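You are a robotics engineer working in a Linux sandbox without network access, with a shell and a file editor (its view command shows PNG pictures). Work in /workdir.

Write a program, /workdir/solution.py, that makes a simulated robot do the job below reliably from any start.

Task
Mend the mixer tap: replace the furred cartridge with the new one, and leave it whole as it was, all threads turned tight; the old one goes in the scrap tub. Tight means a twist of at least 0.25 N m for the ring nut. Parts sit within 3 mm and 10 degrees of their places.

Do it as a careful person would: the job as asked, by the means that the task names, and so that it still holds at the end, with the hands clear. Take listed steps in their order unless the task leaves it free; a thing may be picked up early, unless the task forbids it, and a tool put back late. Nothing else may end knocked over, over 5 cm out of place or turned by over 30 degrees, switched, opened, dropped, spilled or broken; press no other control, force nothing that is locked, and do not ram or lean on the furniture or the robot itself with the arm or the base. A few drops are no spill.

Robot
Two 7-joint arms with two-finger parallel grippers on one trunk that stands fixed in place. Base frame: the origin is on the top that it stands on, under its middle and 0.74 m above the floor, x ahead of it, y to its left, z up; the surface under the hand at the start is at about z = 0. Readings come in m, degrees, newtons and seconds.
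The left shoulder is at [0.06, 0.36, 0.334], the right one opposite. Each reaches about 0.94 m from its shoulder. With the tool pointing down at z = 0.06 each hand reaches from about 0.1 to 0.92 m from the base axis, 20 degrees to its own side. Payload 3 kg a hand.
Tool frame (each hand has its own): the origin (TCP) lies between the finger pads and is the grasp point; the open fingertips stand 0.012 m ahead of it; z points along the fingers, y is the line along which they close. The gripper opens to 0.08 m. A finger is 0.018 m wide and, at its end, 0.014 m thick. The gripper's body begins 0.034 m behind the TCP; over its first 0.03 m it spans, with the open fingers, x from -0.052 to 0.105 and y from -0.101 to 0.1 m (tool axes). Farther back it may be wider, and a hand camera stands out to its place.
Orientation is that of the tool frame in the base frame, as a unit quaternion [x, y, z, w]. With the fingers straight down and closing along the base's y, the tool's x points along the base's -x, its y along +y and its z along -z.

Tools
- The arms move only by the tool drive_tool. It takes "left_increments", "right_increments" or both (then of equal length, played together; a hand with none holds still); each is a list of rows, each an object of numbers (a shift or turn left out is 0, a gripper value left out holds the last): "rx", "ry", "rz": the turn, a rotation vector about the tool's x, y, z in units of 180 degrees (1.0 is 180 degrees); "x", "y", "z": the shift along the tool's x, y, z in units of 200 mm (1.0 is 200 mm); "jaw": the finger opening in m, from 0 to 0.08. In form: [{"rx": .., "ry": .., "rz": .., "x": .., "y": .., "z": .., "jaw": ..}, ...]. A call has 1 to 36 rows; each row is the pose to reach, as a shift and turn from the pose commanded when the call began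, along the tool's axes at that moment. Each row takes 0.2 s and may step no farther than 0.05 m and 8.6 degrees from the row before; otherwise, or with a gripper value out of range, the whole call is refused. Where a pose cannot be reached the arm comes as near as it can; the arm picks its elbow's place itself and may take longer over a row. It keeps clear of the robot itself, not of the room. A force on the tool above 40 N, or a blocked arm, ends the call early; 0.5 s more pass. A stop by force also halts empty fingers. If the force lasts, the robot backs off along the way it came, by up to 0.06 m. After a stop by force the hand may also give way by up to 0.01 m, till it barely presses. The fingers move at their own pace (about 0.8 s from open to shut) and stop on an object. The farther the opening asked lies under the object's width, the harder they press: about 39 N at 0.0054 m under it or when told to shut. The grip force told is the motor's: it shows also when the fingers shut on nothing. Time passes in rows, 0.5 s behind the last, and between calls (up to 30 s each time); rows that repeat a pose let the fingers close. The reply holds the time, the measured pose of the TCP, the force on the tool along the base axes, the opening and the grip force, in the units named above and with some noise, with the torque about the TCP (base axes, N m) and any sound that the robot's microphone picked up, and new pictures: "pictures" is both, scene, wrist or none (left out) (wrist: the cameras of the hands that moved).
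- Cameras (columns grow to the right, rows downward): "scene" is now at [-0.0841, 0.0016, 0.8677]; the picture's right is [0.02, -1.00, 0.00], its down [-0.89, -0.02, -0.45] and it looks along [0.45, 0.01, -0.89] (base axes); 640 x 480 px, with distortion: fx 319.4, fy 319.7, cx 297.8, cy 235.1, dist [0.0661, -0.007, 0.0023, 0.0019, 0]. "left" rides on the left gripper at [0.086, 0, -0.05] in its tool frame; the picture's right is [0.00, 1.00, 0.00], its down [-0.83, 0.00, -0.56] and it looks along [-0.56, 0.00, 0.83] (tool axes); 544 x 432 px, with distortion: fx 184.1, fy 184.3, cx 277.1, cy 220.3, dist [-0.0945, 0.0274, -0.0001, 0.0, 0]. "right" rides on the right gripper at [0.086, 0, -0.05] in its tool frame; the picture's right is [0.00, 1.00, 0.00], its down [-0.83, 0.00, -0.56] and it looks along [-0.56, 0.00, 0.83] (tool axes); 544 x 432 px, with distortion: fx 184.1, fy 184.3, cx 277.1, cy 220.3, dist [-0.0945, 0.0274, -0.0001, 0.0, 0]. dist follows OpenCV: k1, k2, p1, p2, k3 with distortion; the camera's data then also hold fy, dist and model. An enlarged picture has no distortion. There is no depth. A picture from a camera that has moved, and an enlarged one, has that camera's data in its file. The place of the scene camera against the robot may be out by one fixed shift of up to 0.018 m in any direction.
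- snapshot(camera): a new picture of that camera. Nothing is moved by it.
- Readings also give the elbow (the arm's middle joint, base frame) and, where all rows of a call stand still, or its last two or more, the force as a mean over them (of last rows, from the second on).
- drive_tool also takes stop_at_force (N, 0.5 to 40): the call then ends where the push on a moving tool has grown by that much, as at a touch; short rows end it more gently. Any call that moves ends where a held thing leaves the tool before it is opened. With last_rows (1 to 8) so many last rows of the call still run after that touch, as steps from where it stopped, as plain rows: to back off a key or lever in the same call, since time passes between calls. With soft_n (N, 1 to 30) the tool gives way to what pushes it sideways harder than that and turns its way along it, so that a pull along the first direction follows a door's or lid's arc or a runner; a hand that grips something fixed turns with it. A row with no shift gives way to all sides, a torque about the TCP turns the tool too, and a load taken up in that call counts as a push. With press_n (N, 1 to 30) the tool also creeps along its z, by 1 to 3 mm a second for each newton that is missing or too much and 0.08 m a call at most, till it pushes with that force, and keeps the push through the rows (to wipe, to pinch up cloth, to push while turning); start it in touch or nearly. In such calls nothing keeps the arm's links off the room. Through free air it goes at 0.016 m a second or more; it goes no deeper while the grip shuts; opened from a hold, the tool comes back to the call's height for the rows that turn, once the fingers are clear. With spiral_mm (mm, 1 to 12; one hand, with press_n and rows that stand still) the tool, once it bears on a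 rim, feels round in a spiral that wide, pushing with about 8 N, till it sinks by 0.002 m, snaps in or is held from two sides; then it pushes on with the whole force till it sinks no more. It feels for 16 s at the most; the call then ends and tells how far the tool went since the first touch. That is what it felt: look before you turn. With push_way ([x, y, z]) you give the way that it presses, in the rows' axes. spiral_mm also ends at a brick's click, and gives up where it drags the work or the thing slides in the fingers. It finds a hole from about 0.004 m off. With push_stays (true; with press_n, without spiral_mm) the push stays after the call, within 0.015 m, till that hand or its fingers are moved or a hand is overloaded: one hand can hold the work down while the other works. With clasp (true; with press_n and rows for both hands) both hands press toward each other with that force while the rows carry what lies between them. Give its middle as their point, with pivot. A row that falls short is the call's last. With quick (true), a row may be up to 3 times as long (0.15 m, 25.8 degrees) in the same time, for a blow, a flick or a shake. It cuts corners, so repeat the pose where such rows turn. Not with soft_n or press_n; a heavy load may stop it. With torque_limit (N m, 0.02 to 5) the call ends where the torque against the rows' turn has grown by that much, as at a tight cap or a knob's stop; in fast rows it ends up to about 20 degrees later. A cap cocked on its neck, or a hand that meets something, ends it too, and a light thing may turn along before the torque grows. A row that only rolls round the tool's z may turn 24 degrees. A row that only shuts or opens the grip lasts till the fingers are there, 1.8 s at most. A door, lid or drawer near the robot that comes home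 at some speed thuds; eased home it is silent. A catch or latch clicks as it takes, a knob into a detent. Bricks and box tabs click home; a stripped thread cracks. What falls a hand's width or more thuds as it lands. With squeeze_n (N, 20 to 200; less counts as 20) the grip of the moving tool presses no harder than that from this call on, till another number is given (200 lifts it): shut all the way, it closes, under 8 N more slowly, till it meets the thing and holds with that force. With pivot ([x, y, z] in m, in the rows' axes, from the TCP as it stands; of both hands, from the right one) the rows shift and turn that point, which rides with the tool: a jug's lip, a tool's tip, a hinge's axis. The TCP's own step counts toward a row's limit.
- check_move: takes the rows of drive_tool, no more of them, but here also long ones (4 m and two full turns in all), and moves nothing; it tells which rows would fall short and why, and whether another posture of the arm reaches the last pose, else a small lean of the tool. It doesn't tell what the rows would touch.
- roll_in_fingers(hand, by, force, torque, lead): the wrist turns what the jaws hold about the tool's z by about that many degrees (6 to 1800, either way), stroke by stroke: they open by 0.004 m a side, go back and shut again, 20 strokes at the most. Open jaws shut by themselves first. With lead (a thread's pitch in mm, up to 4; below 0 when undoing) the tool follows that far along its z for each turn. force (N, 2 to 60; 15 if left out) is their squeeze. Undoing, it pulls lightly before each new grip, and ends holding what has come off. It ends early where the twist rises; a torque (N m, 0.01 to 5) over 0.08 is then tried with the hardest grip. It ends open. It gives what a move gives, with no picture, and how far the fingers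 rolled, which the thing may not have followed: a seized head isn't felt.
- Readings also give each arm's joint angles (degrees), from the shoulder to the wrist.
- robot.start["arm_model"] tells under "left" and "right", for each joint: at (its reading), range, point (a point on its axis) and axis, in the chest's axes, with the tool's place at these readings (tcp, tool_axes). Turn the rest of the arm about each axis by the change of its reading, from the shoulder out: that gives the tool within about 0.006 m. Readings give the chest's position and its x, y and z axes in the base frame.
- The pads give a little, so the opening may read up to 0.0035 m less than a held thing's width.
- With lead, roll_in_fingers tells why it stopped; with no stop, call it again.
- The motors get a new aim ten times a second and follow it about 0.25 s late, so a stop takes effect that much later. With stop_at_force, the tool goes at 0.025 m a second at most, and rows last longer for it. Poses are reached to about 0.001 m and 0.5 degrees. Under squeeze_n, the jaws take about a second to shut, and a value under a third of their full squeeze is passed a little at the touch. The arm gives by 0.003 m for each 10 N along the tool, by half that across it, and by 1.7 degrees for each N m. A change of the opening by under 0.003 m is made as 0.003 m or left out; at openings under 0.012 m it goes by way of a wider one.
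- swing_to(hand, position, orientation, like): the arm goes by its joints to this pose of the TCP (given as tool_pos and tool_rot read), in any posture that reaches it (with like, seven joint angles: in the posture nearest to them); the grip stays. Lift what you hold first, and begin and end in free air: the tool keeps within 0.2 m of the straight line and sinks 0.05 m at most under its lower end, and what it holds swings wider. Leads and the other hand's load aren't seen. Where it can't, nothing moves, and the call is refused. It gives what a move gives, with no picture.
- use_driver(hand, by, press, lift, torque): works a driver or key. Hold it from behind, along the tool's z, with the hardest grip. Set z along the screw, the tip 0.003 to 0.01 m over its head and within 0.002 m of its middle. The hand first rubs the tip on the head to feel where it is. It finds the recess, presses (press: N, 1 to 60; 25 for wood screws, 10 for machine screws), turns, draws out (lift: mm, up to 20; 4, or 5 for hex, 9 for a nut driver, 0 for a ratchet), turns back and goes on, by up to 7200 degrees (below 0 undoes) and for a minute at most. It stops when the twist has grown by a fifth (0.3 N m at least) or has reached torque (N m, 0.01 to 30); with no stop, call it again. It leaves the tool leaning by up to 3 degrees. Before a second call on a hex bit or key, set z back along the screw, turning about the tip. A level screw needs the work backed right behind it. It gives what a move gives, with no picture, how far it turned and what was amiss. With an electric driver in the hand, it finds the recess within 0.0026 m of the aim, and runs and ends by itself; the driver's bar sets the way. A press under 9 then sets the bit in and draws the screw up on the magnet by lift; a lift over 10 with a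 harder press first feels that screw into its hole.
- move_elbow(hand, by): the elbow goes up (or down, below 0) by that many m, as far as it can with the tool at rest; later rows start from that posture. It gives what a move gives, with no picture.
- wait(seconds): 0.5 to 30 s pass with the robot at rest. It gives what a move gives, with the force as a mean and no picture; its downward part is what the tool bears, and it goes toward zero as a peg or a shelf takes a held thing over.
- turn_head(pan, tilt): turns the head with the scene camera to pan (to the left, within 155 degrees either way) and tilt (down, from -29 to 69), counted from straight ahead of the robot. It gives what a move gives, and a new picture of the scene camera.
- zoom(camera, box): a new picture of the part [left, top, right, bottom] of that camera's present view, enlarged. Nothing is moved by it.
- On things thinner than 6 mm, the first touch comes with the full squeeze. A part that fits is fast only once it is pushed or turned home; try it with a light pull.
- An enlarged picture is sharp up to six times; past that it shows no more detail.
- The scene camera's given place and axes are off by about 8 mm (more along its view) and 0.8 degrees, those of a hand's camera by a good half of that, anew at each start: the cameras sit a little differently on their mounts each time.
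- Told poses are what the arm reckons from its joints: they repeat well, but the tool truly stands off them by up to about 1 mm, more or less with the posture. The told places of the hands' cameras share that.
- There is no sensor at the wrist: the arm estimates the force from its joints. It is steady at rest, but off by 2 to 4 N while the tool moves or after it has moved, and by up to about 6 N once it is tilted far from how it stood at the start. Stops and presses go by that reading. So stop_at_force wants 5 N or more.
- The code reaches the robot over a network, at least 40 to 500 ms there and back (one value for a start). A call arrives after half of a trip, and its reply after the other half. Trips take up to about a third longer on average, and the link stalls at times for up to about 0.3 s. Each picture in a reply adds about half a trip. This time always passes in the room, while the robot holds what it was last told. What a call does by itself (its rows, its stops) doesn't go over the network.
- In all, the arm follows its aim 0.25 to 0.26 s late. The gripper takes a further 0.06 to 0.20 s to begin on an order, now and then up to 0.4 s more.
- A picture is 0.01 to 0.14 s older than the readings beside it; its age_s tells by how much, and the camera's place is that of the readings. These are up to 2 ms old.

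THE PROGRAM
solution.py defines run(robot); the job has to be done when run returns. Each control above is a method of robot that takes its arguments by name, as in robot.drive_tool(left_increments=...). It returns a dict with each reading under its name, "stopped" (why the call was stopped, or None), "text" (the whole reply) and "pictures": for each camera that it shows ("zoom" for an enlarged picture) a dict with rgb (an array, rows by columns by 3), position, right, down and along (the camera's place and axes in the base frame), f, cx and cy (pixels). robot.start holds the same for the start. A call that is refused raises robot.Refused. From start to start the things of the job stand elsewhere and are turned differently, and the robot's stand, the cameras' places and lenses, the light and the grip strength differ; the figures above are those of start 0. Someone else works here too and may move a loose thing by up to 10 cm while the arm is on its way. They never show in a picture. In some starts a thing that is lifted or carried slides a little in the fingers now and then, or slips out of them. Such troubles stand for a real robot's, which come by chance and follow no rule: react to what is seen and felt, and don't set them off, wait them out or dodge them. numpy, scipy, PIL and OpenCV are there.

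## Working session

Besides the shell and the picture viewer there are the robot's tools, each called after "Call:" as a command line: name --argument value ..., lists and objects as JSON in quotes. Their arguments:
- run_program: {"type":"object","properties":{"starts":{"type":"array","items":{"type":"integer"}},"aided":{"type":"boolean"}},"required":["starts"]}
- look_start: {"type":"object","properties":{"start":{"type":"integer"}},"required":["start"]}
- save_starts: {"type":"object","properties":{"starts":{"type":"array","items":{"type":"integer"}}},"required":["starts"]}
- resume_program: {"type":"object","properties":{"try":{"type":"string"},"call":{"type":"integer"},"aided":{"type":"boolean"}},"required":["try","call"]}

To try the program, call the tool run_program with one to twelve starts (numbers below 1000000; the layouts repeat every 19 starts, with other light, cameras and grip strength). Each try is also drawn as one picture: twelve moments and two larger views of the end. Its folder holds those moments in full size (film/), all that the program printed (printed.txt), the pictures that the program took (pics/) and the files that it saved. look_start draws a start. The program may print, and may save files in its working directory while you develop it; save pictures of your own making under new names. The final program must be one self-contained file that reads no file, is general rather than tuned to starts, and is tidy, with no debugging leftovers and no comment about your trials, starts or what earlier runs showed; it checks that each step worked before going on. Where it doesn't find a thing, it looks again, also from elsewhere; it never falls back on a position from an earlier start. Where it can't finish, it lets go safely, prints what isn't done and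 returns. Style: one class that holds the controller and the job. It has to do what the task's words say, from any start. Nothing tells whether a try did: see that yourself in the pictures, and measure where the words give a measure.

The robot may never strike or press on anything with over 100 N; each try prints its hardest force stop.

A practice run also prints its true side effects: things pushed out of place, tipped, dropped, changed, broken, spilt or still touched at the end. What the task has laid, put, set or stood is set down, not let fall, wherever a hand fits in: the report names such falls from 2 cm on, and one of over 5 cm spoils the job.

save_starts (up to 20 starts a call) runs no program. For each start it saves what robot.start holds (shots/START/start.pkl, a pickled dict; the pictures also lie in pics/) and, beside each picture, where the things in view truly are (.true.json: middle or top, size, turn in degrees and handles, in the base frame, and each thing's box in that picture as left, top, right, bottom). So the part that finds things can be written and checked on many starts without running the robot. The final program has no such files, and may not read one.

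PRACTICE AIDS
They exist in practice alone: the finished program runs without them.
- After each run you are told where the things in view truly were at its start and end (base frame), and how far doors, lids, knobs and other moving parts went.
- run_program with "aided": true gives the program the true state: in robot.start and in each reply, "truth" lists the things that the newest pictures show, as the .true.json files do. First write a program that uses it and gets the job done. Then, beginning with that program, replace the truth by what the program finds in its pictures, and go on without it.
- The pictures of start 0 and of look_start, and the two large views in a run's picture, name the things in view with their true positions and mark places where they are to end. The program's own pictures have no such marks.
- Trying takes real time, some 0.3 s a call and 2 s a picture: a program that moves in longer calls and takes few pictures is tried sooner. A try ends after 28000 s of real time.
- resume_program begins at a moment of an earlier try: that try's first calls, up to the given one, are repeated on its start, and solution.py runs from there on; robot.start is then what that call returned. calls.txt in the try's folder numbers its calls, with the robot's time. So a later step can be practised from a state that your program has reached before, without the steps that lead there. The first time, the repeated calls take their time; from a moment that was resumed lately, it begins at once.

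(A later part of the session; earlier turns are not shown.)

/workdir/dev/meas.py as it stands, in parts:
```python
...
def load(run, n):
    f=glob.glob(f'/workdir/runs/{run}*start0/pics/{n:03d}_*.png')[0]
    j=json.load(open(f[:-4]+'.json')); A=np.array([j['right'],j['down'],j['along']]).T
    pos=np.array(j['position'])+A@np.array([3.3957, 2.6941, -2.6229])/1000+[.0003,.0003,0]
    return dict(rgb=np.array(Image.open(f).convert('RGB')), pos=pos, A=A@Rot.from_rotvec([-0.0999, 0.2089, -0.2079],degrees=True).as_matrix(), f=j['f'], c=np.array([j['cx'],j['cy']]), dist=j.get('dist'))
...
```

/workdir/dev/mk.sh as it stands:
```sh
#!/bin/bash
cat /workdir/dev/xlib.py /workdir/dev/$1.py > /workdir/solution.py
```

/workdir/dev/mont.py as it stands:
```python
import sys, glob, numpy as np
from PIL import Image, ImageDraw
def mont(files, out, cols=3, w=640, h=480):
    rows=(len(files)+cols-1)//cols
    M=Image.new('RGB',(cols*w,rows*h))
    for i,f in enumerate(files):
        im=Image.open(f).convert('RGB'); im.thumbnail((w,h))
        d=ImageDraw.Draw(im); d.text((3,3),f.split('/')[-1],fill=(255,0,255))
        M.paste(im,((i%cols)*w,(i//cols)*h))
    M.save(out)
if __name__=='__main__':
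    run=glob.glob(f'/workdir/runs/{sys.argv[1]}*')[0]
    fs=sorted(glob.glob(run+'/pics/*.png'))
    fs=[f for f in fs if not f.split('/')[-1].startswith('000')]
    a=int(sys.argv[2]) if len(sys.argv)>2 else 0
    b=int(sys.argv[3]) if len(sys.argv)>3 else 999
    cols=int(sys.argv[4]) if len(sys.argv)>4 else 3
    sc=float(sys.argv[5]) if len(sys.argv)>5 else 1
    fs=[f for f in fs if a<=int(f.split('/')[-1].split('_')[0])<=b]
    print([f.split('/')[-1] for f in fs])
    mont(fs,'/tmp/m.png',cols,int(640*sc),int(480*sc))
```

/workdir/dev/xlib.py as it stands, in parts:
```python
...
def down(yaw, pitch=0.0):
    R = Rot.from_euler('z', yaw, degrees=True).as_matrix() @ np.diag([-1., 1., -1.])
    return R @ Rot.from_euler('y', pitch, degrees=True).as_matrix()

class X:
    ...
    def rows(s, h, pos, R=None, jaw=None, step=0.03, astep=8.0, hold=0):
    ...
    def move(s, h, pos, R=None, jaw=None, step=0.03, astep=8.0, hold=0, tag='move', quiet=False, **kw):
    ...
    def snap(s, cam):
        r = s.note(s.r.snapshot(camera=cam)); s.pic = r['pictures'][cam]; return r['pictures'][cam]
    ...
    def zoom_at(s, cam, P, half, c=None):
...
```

View /tmp/a.png

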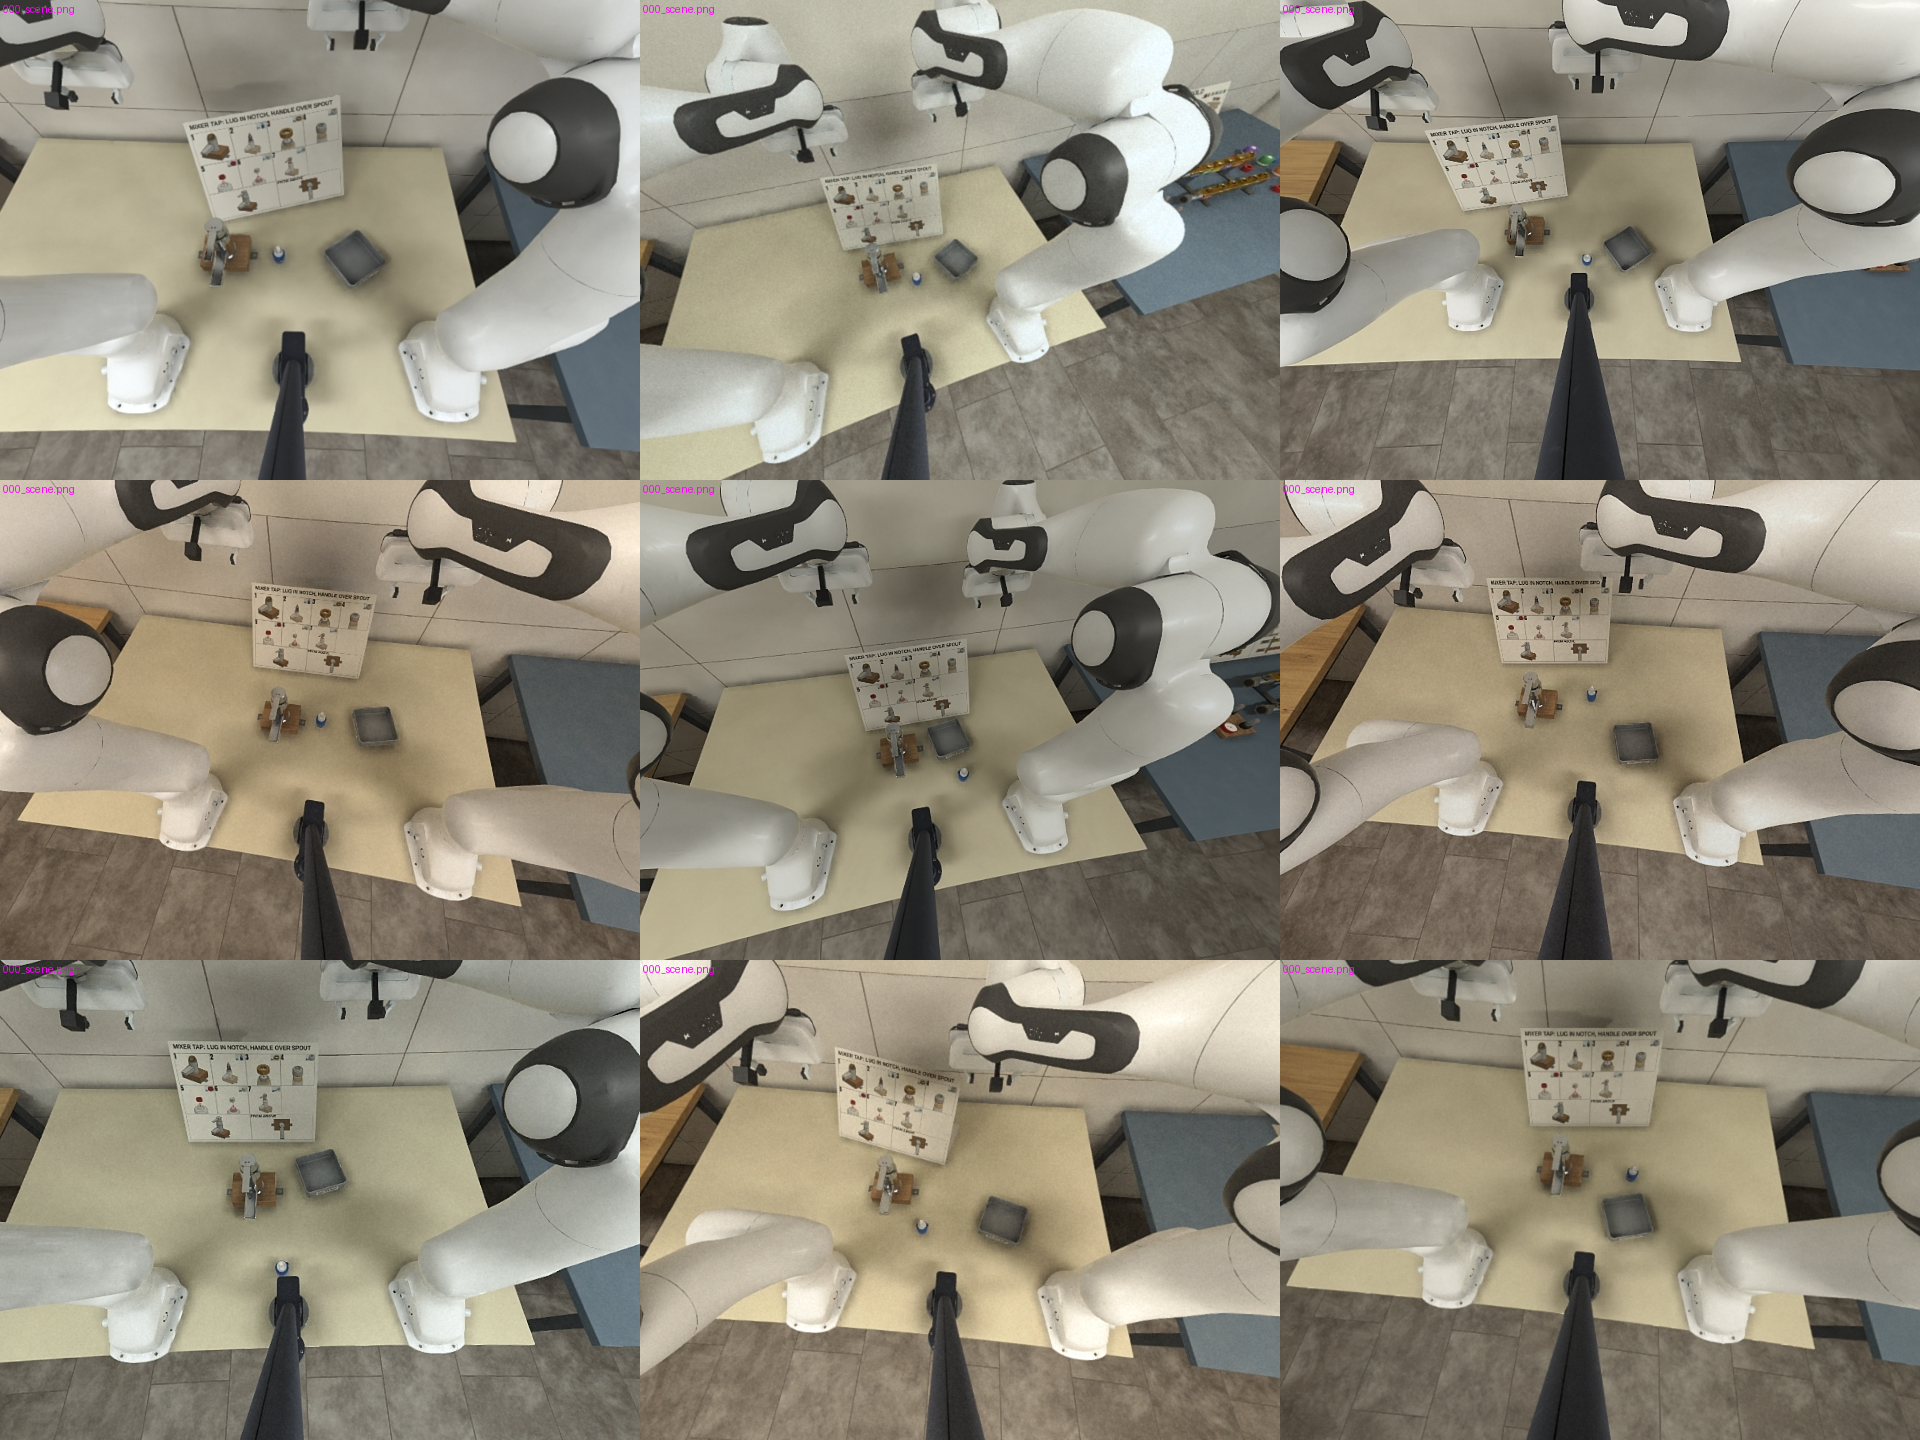

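View /tmp/b.png

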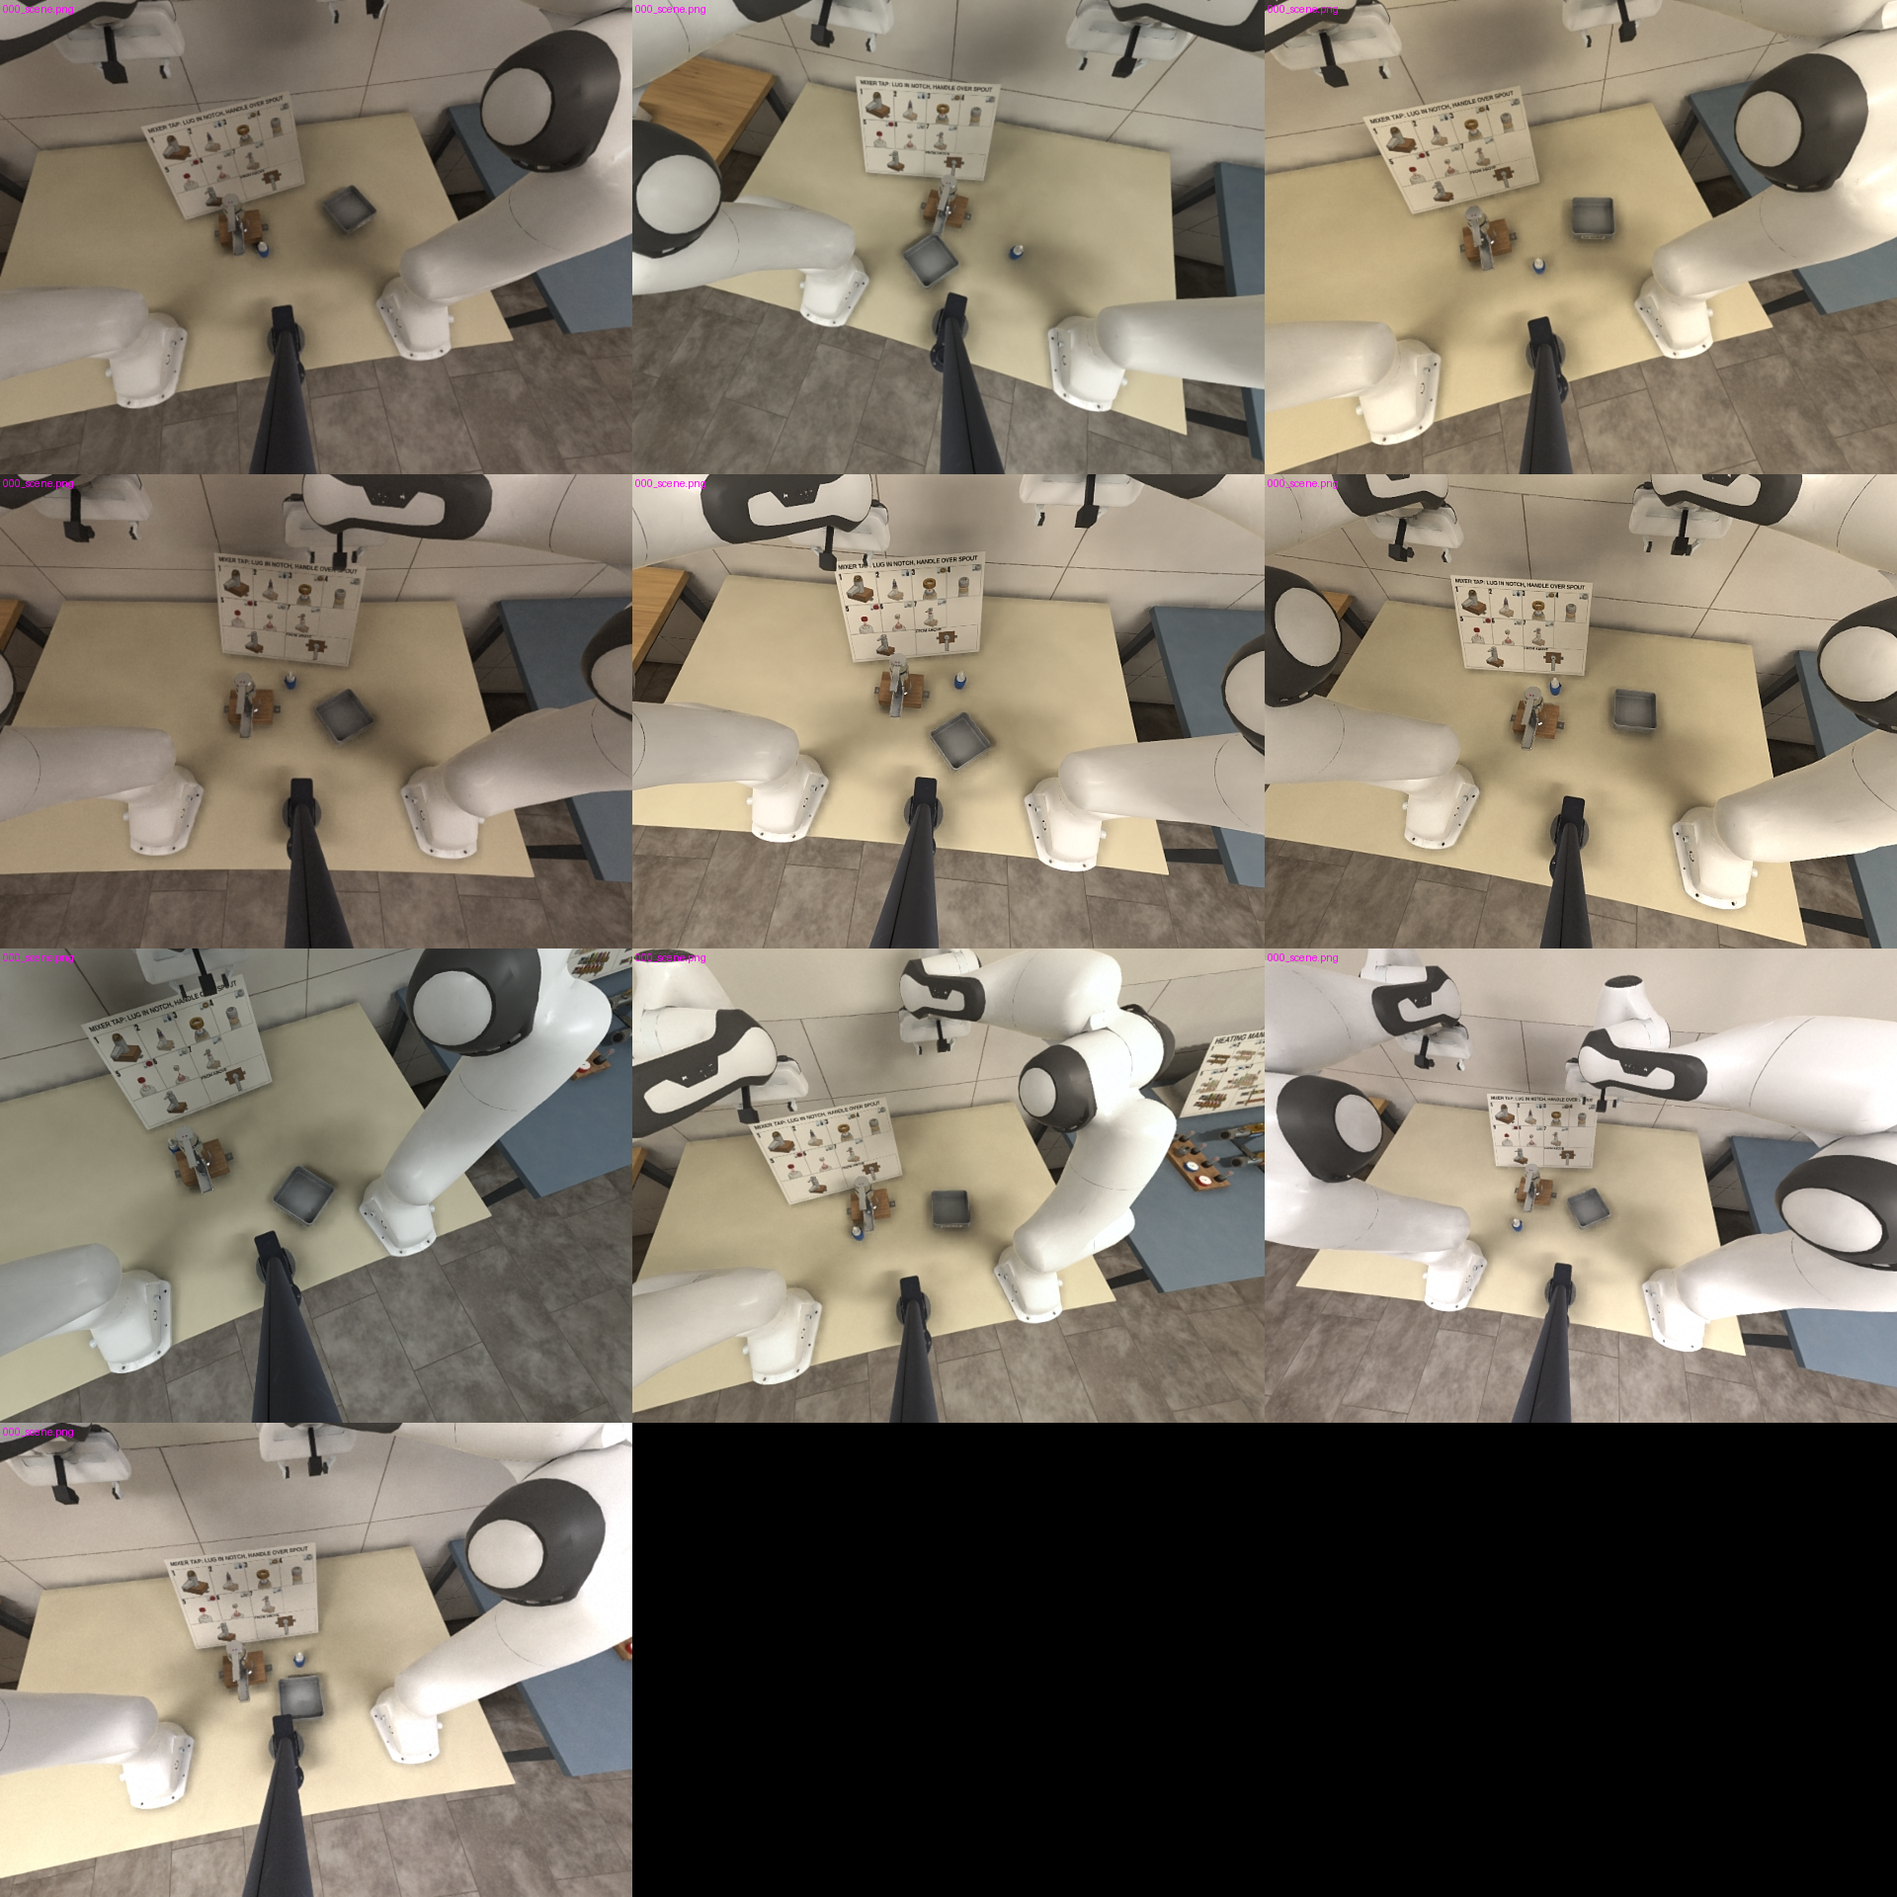

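```bash
cd /workdir; python3 - <<'E'
import sys; sys.path.insert(0,'dev')
from mont import mont
import glob
g=lambda r,n: glob.glob(f'runs/{r}_start0/pics/{n:03d}_*.png')[0]
mont([g('006',22),g('006',36),g('007',46),g('007',61),g('007',69),g('007',74),g('008',88),g('008',96),g('008',101),g('011',139),g('011',143),g('011',155),g('011',165),g('011',169),g('012',183),g('012',193)],'/tmp/a.png',4,480,384)
E
cat runs/012_start0/calls.txt | tail -30; cat runs/015_start1/printed.txt | head -20
```

```text
151 298.6 s drive_tool
152 298.8 s zoom
153 299.9 s drive_tool
154 301.6 s drive_tool
155 301.7 s zoom
156 303.9 s drive_tool
157 305.7 s drive_tool
158 306.8 s drive_tool
159 306.9 s zoom
160 311.5 s drive_tool
161 311.7 s zoom
162 313.0 s drive_tool
163 314.2 s drive_tool
164 316.7 s drive_tool
165 319.0 s drive_tool
166 320.6 s drive_tool
167 322.9 s drive_tool
168 325.3 s drive_tool
169 326.4 s drive_tool
170 326.5 s zoom
171 330.8 s drive_tool
172 331.0 s zoom
173 359.9 s roll_in_fingers
174 360.1 s snapshot
175 389.8 s roll_in_fingers
176 389.9 s snapshot
177 419.8 s roll_in_fingers
178 419.9 s snapshot
179 433.9 s roll_in_fingers
180 434.0 s snapshot
[ABORT] t=4.9 p=[0.3548, 0.0432, 0.3525] yaw=-0.0 z=[-0.002 -0.002 -1.   ] F=[-1.8, 0.9, -1.3] M=[-0.09, -0.36, 0.07] w=0.08 g=0.0 
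       ['right hand out of reach, approached as far as the arm can: row 8 (row 8: the arm would meet the other arm; short by 0.008 m and 0.0 degrees)']
```

View /tmp/a.png

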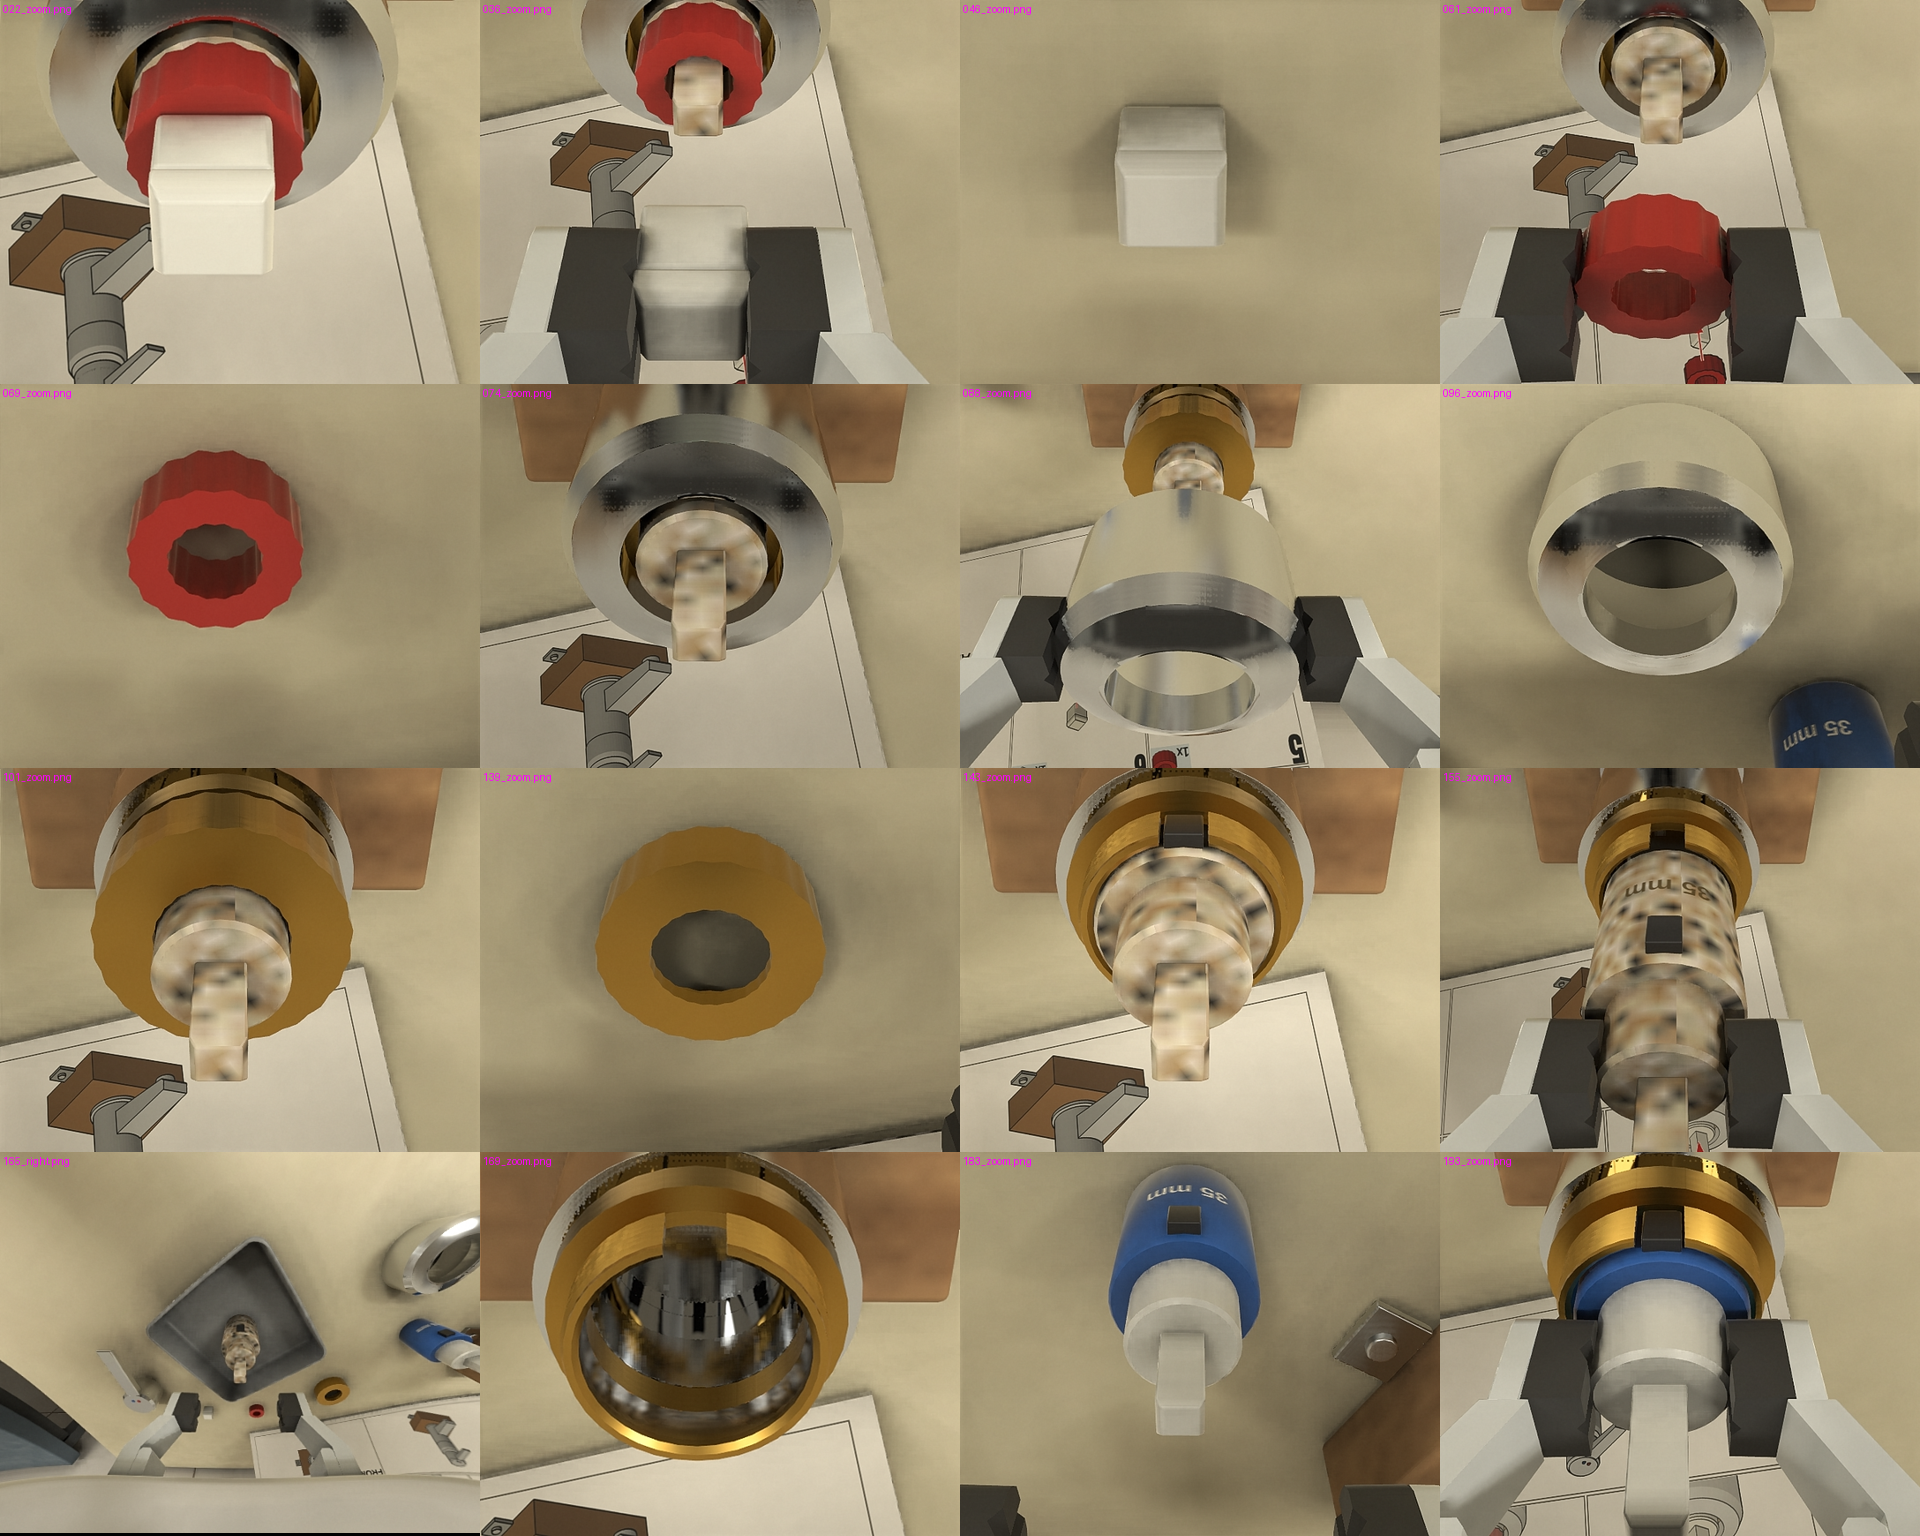

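```bash
cd /workdir; python3 - <<'E'
import pickle, glob
s=pickle.load(open('shots/0/start.pkl','rb'))
print(s.keys())
for j in s['arm_model']['right']['joints'] if isinstance(s['arm_model']['right'],dict) and 'joints' in s['arm_model']['right'] else [s['arm_model']['right']]: print(j)
print(s['text'][:1500])
for r in sorted(glob.glob('runs/*')):
    print(r, [f.split('/')[-1][:-4] for f in sorted(glob.glob(r+'/pics/*.png')) if 'zoom' not in f and '000' not in f])
E
```

```text
dict_keys(['stopped', 'text', 'time_s', 'left_tool_pos', 'left_tool_rot', 'left_wrist_force', 'left_moment', 'left_gripper_width', 'left_grasp_force', 'left_joint angles', 'left_elbow', 'right_tool_pos', 'right_tool_rot', 'right_wrist_force', 'right_moment', 'right_gripper_width', 'right_grasp_force', 'right_joint angles', 'right_elbow', 'chest position', 'chest axes', 'head pan, tilt', 'pictures', 'arm_model'])
{'at': [18.64, 11.52, 4.99, 90.08, -0.89, 78.41, 23.7], 'range': [[-164.0, 164.0], [-99.0, 99.0], [-164.0, 164.0], [6.0, 174.0], [-164.0, 164.0], [-33.0, 179.0], [-209.0, 119.0]], 'point': [[0.06, -0.36, 0.0], [0.06, -0.36, 0.0], [0.1198, -0.3398, 0.3097], [0.1938, -0.3073, 0.2933], [0.5539, -0.1506, 0.2972], [0.5539, -0.1506, 0.2972], [0.6345, -0.115, 0.1902]], 'axis': [[0.0, 0.0, 1.0], [-0.3195, 0.9476, 0.0], [0.1892, 0.0638, 0.9799], [-0.3992, 0.9167, 0.0174], [0.8969, 0.3943, -0.2002], [-0.4021, 0.9156, 0.0021], [-0.0002, 0.0022, -1.0]], 'slides': [False, False, False, False, False, False, False], 'tcp': [0.6344, -0.1147, 0.0902], 'tool_axes': [[-1.0, -0.0001, 0.0002], [-0.0001, 1.0, 0.0022], [-0.0002, 0.0022, -1.0]]}
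time_s: 0.0
left_tool_pos: [0.5026, 0.4343, 0.3799]
left_tool_rot: [0.0, 1.0, 0.0, 0.0]
left_wrist_force: [0.0, 0.0, 0.1]
left_moment: [0.0, 0.0, 0.0]
left_gripper_width: 0.08
left_grasp_force: 0.0
left_joint angles: [-8.4, -19.0, -1.0, 131.8, -0.4, 67.2, -9.3]
left_elbow: [0.0351, 0.358, 0.66]
right_tool_pos: [0.6344, -0.1147, 0.4243]
right_tool_rot: [0.0, 1.0, 0.001, 0.0]
right_wrist_force: [0.1, 0.0, 0.0]
right_moment: [-0.01, -0.02, 0.0]
right_gripper_width: 0.08
right_grasp_force: 0.0
right_joint angles: [18.6, 11.5, 5.0, 90.1, -0.9, 78.4, 23.7]
right_elbow: [0.1939, -0.307, 0.6272]
chest position: [0.0001, -0.0001, 0.3341]
chest axes: [[1.0, 0.0, 0.0], [0.0, 1.0, 0.0], [0.0, 0.0, 1.0]]
head pan, tilt: [1.2, 63.1]
runs/002_start0 []
runs/003_start0 ['006_right', '008_scene', '010_right', '012_scene']
runs/004_start0 ['013_right', '024_right', '027_scene']
runs/005_start0 []
runs/006_start0 ['016_right', '021_right', '035_right']
runs/007_start0 ['078_right', '084_right']
runs/008_start0 ['085_right', '106_right']
runs/009_start0 ['126_right', '129_right']
runs/010_start0 ['161_right', '169_right']
runs/011_start0 ['157_right', '165_right']
runs/012_start0 ['208_right', '211_right', '214_right', '216_right']
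runs/013_start0 ['218_right', '221_right', '223_right', '225_right', '228_right', '230_right', '232_right', '234_right', '236_right', '238_right', '240_right', '242_right', '244_right', '246_right', '248_right', '250_right', '254_right', '256_right', '259_right']
runs/014_start0 ['219_right', '222_right', '224_right', '226_right', '228_right', '230_right', '232_right', '234_right', '236_right', '238_right', '240_right', '242_right', '245_right', '247_right', '249_right', '251_right', '263_right', '269_right', '281_right', '291_right', '299_right']
runs/015_start0 ['049_right', '053_right', '056_right']
runs/015_start1 []
runs/015_start5 []
```

```bash
cd /workdir; df -h . | tail -1; du -sh runs; cat > dev/e13.py <<'E'
def run(robot):
    x = X(robot); h='right'
    T = np.array(x.truth['dome cover']['centre']); T[2]=0
    x.cmd[h]=(x.cmd[h][0], down(0)); x.cmd['left']=(x.cmd['left'][0], down(0))
    x.move('left', [.25,.62,.42], down(50))
    x.move(h, [.35,-.15,.36], down(0))
    x.snap('scene')
    def chk(P,yaw,lean):
        p0,R0=x.cmd[h]; rows=[]
        for Q in ([P[0],P[1],.3],P):
            d=R0.T@(np.array(Q)-p0)/.2; rv=Rot.from_matrix(R0.T@down(yaw,lean)).as_rotvec()/np.pi
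            rows.append(dict(x=d[0],y=d[1],z=d[2],rx=rv[0],ry=rv[1],rz=rv[2]))
        r=robot.check_move(**{h+'_increments':[{k:float(v) for k,v in w.items()} for w in rows]})
        return r
    for P in [(.173,-.158),(.18,-.174),(.154,-.136),(.2,-.25),(.112,.016),(.08,-.15)]:
        az=np.degrees(np.arctan2(P[1]+.36,P[0]-.06))
        for z in (.06,.015):
            print(P, z, round(np.hypot(P[0]-.06,P[1]+.36),3), [(l,''.join('o' if 'every row is in reach' in chk([*P,z],az+a,l)['text'] else '.' for a in (-40,0,40))) for l in (0,15,30,-15)])
    print(chk([.18,-.174,.06],0,0)['text'])
    print(chk([.2,-.25,.06],40,30)['text'])
    for P,yaw in [((.3,.02,.2),90),((.27,.06,.24),90),((.15,.2,.2),0),((.25,.2,.26),0),((.22,.2,.26),90),((.18,.2,.30),0)]:
        x.move(h,[x.cmd[h][0][0],x.cmd[h][0][1],.3],quiet=True)
        x.move(h,[P[0],P[1],.3],down(yaw),quiet=True)
        x.move(h,P,hold=1)
        x.zoom_at(h, T+[-.04,0,.1], .13)
        x.zoom_at(h, T+[-.04,0,.185], .06)
    x.snap('scene')
E
dev/mk.sh e13
```

```text
/dev/vda        252G  1.6G   80G   2% /
121M	runs
```

Call:
run_program --starts '[0]' --aided true

```text
start 0: the program ran to its end; ended at 42 s after 161 calls; force stops 0; side effects: none; picture: runs/016_start0/film.png
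truly, at the start (base frame, m): new cartridge middle [0.297, 0.049, 0.04], turned -61.0 degrees; dome cover middle [0.305, 0.2, 0.135], turned -90.0 degrees; mixer handle middle [0.268, 0.2, 0.174], turned -90.0 degrees; scrap tub top [0.294, -0.166, 0.004], turned -54.0 degrees; leaflet middle [0.561, 0.079, 0.133], turned -74.0 degrees
truly, at the end (base frame, m): new cartridge middle [0.297, 0.049, 0.04], turned -61.0 degrees; dome cover middle [0.305, 0.2, 0.135], turned -90.0 degrees; mixer handle middle [0.268, 0.2, 0.174], turned -90.0 degrees; scrap tub top [0.294, -0.166, 0.004], turned -54.0 degrees; leaflet middle [0.561, 0.079, 0.133], turned -74.0 degrees; scrap tub middle [0.294, -0.166, 0.02], turned -54.0 degrees
[move] t=3.0 p=[0.2495, 0.6203, 0.4207] yaw=50.1 z=[-0.0017  0.0036 -1.    ] F=[-0.2, 2.2, -3.2] M=[-0.33, -0.08, 0.02] w=0.08 g=0.1 
[move] t=5.6 p=[0.3494, -0.1497, 0.3599] yaw=-0.0 z=[ 0.002  0.004 -1.   ] F=[0.8, -0.8, 1.0] M=[0.21, -0.08, -0.12] w=0.08 g=0.0 
(0.173, -0.158) 0.06 0.231 [(0, '...'), (15, 'ooo'), (30, 'ooo'), (-15, '...')]
(0.173, -0.158) 0.015 0.231 [(0, '...'), (15, 'ooo'), (30, 'ooo'), (-15, '...')]
(0.18, -0.174) 0.06 0.221 [(0, '...'), (15, 'ooo'), (30, 'ooo'), (-15, '...')]
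(0.18, -0.174) 0.015 0.221 [(0, '...'), (15, 'ooo'), (30, 'ooo'), (-15, '...')]
(0.154, -0.136) 0.06 0.243 [(0, '...'), (15, 'ooo'), (30, 'ooo'), (-15, '...')]
(0.154, -0.136) 0.015 0.243 [(0, '...'), (15, 'ooo'), (30, 'ooo'), (-15, '...')]
(0.2, -0.25) 0.06 0.178 [(0, '...'), (15, '...'), (30, 'ooo'), (-15, '...')]
(0.2, -0.25) 0.015 0.178 [(0, '...'), (15, '...'), (30, 'ooo'), (-15, '...')]
(0.112, 0.016) 0.06 0.38 [(0, 'o.o'), (15, 'oo.'), (30, 'oo.'), (-15, 'o.o')]
(0.112, 0.016) 0.015 0.38 [(0, 'o..'), (15, 'o..'), (30, 'o..'), (-15, '..o')]
(0.08, -0.15) 0.06 0.211 [(0, '...'), (15, 'oo.'), (30, 'ooo'), (-15, '...')]
(0.08, -0.15) 0.015 0.211 [(0, '...'), (15, 'oo.'), (30, 'ooo'), (-15, '...')]
right hand would fall short: row 2 (row 2: joint 2, 4 at its end (1 is at the shoulder); short by 0.181 m and 0.0 degrees; another posture of the arm reaches the last pose)
every row is in reach
[move] t=34.0 p=[0.2997, 0.0204, 0.2001] yaw=90.0 z=[ 0. -0. -1.] F=[-1.3, -0.9, 0.4] M=[0.22, 0.01, -0.05] w=0.08 g=0.1 
[move] t=38.2 p=[0.2699, 0.06, 0.2404] yaw=90.0 z=[ 0. -0. -1.] F=[-0.1, -0.4, 0.6] M=[0.13, -0.06, -0.12] w=0.08 g=0.0 
[ABORT] t=42.0 p=[0.1965, 0.1458, 0.3006] yaw=35.2 z=[ 0.0031 -0.0032 -1.    ] F=[1.5, -0.9, -0.6] M=[0.33, -0.12, -0.1] w=0.08 g=0.0 
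       ['right hand out of reach, approached as far as the arm can: row 8 (row 8: the arm would meet the other arm; short by 0.011 m and 5.0 degrees)']
```

```bash
cd /workdir; cat > dev/e13.py <<'E'
def run(robot):
    x = X(robot); h='right'
    T = np.array(x.truth['dome cover']['centre']); T[2]=0
    x.cmd[h]=(x.cmd[h][0], down(0)); x.cmd['left']=(x.cmd['left'][0], down(0))
    def chk(P,yaw,lean):
        p0,R0=x.cmd[h]; rows=[]
        for Q in ([P[0],P[1],.25],P):
            d=R0.T@(np.array(Q)-p0)/.2; rv=Rot.from_matrix(R0.T@down(yaw,lean)).as_rotvec()/np.pi
            rows.append(dict(x=d[0],y=d[1],z=d[2],rx=rv[0],ry=rv[1],rz=rv[2]))
        r=robot.check_move(**{h+'_increments':[{k:float(v) for k,v in w.items()} for w in rows]})
        return r
    for az in (30,60,90,120):
        x.move('left', [.06+.48*np.cos(np.radians(az)),.36+.48*np.sin(np.radians(az)),.45], down(az))
        print(x.last['left_joint angles'])
        if az==30: x.move(h, [.35,-.05,.36], down(45))
        x.snap('scene')
        for P in [(.202,.187,.058),(.255,.2,.142),(.168,.101,.06),(.2,.25,.058)]:
            print(P, ''.join('o' if 'every row is in reach' in chk(P,a,0)['text'] else '.' for a in range(-30,211,30)))
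    for P,yaw in [((.22,.2,.26),90),((.25,.2,.26),0),((.2,.18,.2),0)]:
        x.move(h,[x.cmd[h][0][0],x.cmd[h][0][1],.3],quiet=True)
        x.move(h,[P[0],P[1],.3],down(yaw),quiet=True)
        if P[2]<.21: break
        x.move(h,P,hold=1)
        x.zoom_at(h, T+[-.04,0,.1], .13)
        x.zoom_at(h, T+[-.04,0,.185], .06)
    x.snap('scene')
E
dev/mk.sh e13; python3 dev/mont.py 016 0 999 3
```

```text
['004_scene.png', '159_zoom.png', '160_zoom.png', '165_zoom.png', '166_zoom.png']
```

Call:
run_program --starts '[0]' --aided true

```text
start 0: the program ran to its end; ended at 43 s after 160 calls; force stops 0; side effects: none; picture: runs/017_start0/film.png
truly, at the start (base frame, m): new cartridge middle [0.297, 0.049, 0.04], turned -61.0 degrees; dome cover middle [0.305, 0.2, 0.135], turned -90.0 degrees; mixer handle middle [0.268, 0.2, 0.174], turned -90.0 degrees; scrap tub top [0.294, -0.166, 0.004], turned -54.0 degrees; leaflet middle [0.561, 0.079, 0.133], turned -74.0 degrees
truly, at the end (base frame, m): new cartridge middle [0.297, 0.049, 0.04], turned -61.0 degrees; dome cover middle [0.305, 0.2, 0.135], turned -90.0 degrees; mixer handle middle [0.268, 0.2, 0.174], turned -90.0 degrees; scrap tub top [0.294, -0.166, 0.004], turned -54.0 degrees; leaflet middle [0.561, 0.079, 0.133], turned -74.0 degrees
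[move] t=2.0 p=[0.4756, 0.6008, 0.4502] yaw=30.0 z=[ 0.0024 -0.0014 -1.    ] F=[-0.9, 1.1, -2.5] M=[-0.09, -0.06, 0.05] w=0.08 g=0.1 
[-19.1, -15.1, -9.7, 117.5, -2.5, 77.2, 2.0]
[move] t=4.7 p=[0.3495, -0.0503, 0.3603] yaw=45.0 z=[ 0.0048  0.0041 -1.    ] F=[1.9, -1.0, 0.4] M=[0.25, 0.15, -0.03] w=0.08 g=0.0 
(0.202, 0.187, 0.058) .o..oooo.
(0.255, 0.2, 0.142) ooooooooo
(0.168, 0.101, 0.06) ooooooooo
(0.2, 0.25, 0.058) .........
[move] t=13.0 p=[0.2995, 0.7757, 0.4499] yaw=60.1 z=[-0.0045 -0.0003 -1.    ] F=[-1.1, 0.4, -2.1] M=[-0.18, -0.1, 0.06] w=0.08 g=0.0 
[-32.9, -16.2, -23.8, 117.3, -6.8, 77.9, 5.7]
(0.202, 0.187, 0.058) .o..oooo.
(0.255, 0.2, 0.142) ooooooooo
(0.168, 0.101, 0.06) ooooooooo
(0.2, 0.25, 0.058) .........
[move] t=21.2 p=[0.0596, 0.8404, 0.4498] yaw=90.2 z=[ 0.0057 -0.0028 -1.    ] F=[0.8, 0.4, -2.2] M=[-0.11, 0.13, 0.2] w=0.08 g=0.1 
[-46.9, -19.0, -37.4, 117.0, -11.3, 78.7, 9.5]
(0.202, 0.187, 0.058) .o..ooo..
(0.255, 0.2, 0.142) .oo.ooooo
(0.168, 0.101, 0.06) ooooooooo
(0.2, 0.25, 0.058) .........
[move] t=29.4 p=[-0.1805, 0.7758, 0.4504] yaw=119.7 z=[ 0.0003  0.0045 -1.    ] F=[0.2, 1.5, -2.0] M=[-0.22, 0.03, 0.19] w=0.08 g=0.1 
[-62.2, -24.3, -48.5, 116.9, -18.2, 80.0, 14.9]
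(0.202, 0.187, 0.058) o...ooo..
(0.255, 0.2, 0.142) ooooooooo
(0.168, 0.101, 0.06) ooooooooo
(0.2, 0.25, 0.058) .........
[move] t=40.3 p=[0.2203, 0.2004, 0.2601] yaw=90.0 z=[-0.0042  0.0014 -1.    ] F=[1.3, 0.0, 1.8] M=[-0.01, 0.0, 0.03] w=0.08 g=0.1 
[ABORT] t=43.1 p=[0.2251, 0.2001, 0.3004] yaw=75.6 z=[-0.004   0.0019 -1.    ] F=[0.3, -0.9, 0.2] M=[0.23, -0.02, -0.11] w=0.08 g=0.1 
       ['right hand out of reach, approached as far as the arm can: row 3 (row 3: the arm would meet the other arm; short by 0.003 m and 8.0 degrees)']
```

```bash
cd /workdir; python3 - <<'E'
import sys; sys.path.insert(0,'dev')
from mont import mont
import glob
fs=sorted(glob.glob('runs/016_start0/pics/*zoom.png'))+sorted(glob.glob('runs/017_start0/pics/*zoom.png'))+sorted(glob.glob('runs/017_start0/pics/*scene.png'))[1:]
print(fs); mont(fs[:12],'/tmp/a.png',4,500,400)
E
```

```text
['runs/016_start0/pics/159_zoom.png', 'runs/016_start0/pics/160_zoom.png', 'runs/016_start0/pics/165_zoom.png', 'runs/016_start0/pics/166_zoom.png', 'runs/017_start0/pics/162_zoom.png', 'runs/017_start0/pics/163_zoom.png', 'runs/017_start0/pics/003_scene.png', 'runs/017_start0/pics/042_scene.png', 'runs/017_start0/pics/081_scene.png', 'runs/017_start0/pics/120_scene.png']
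```

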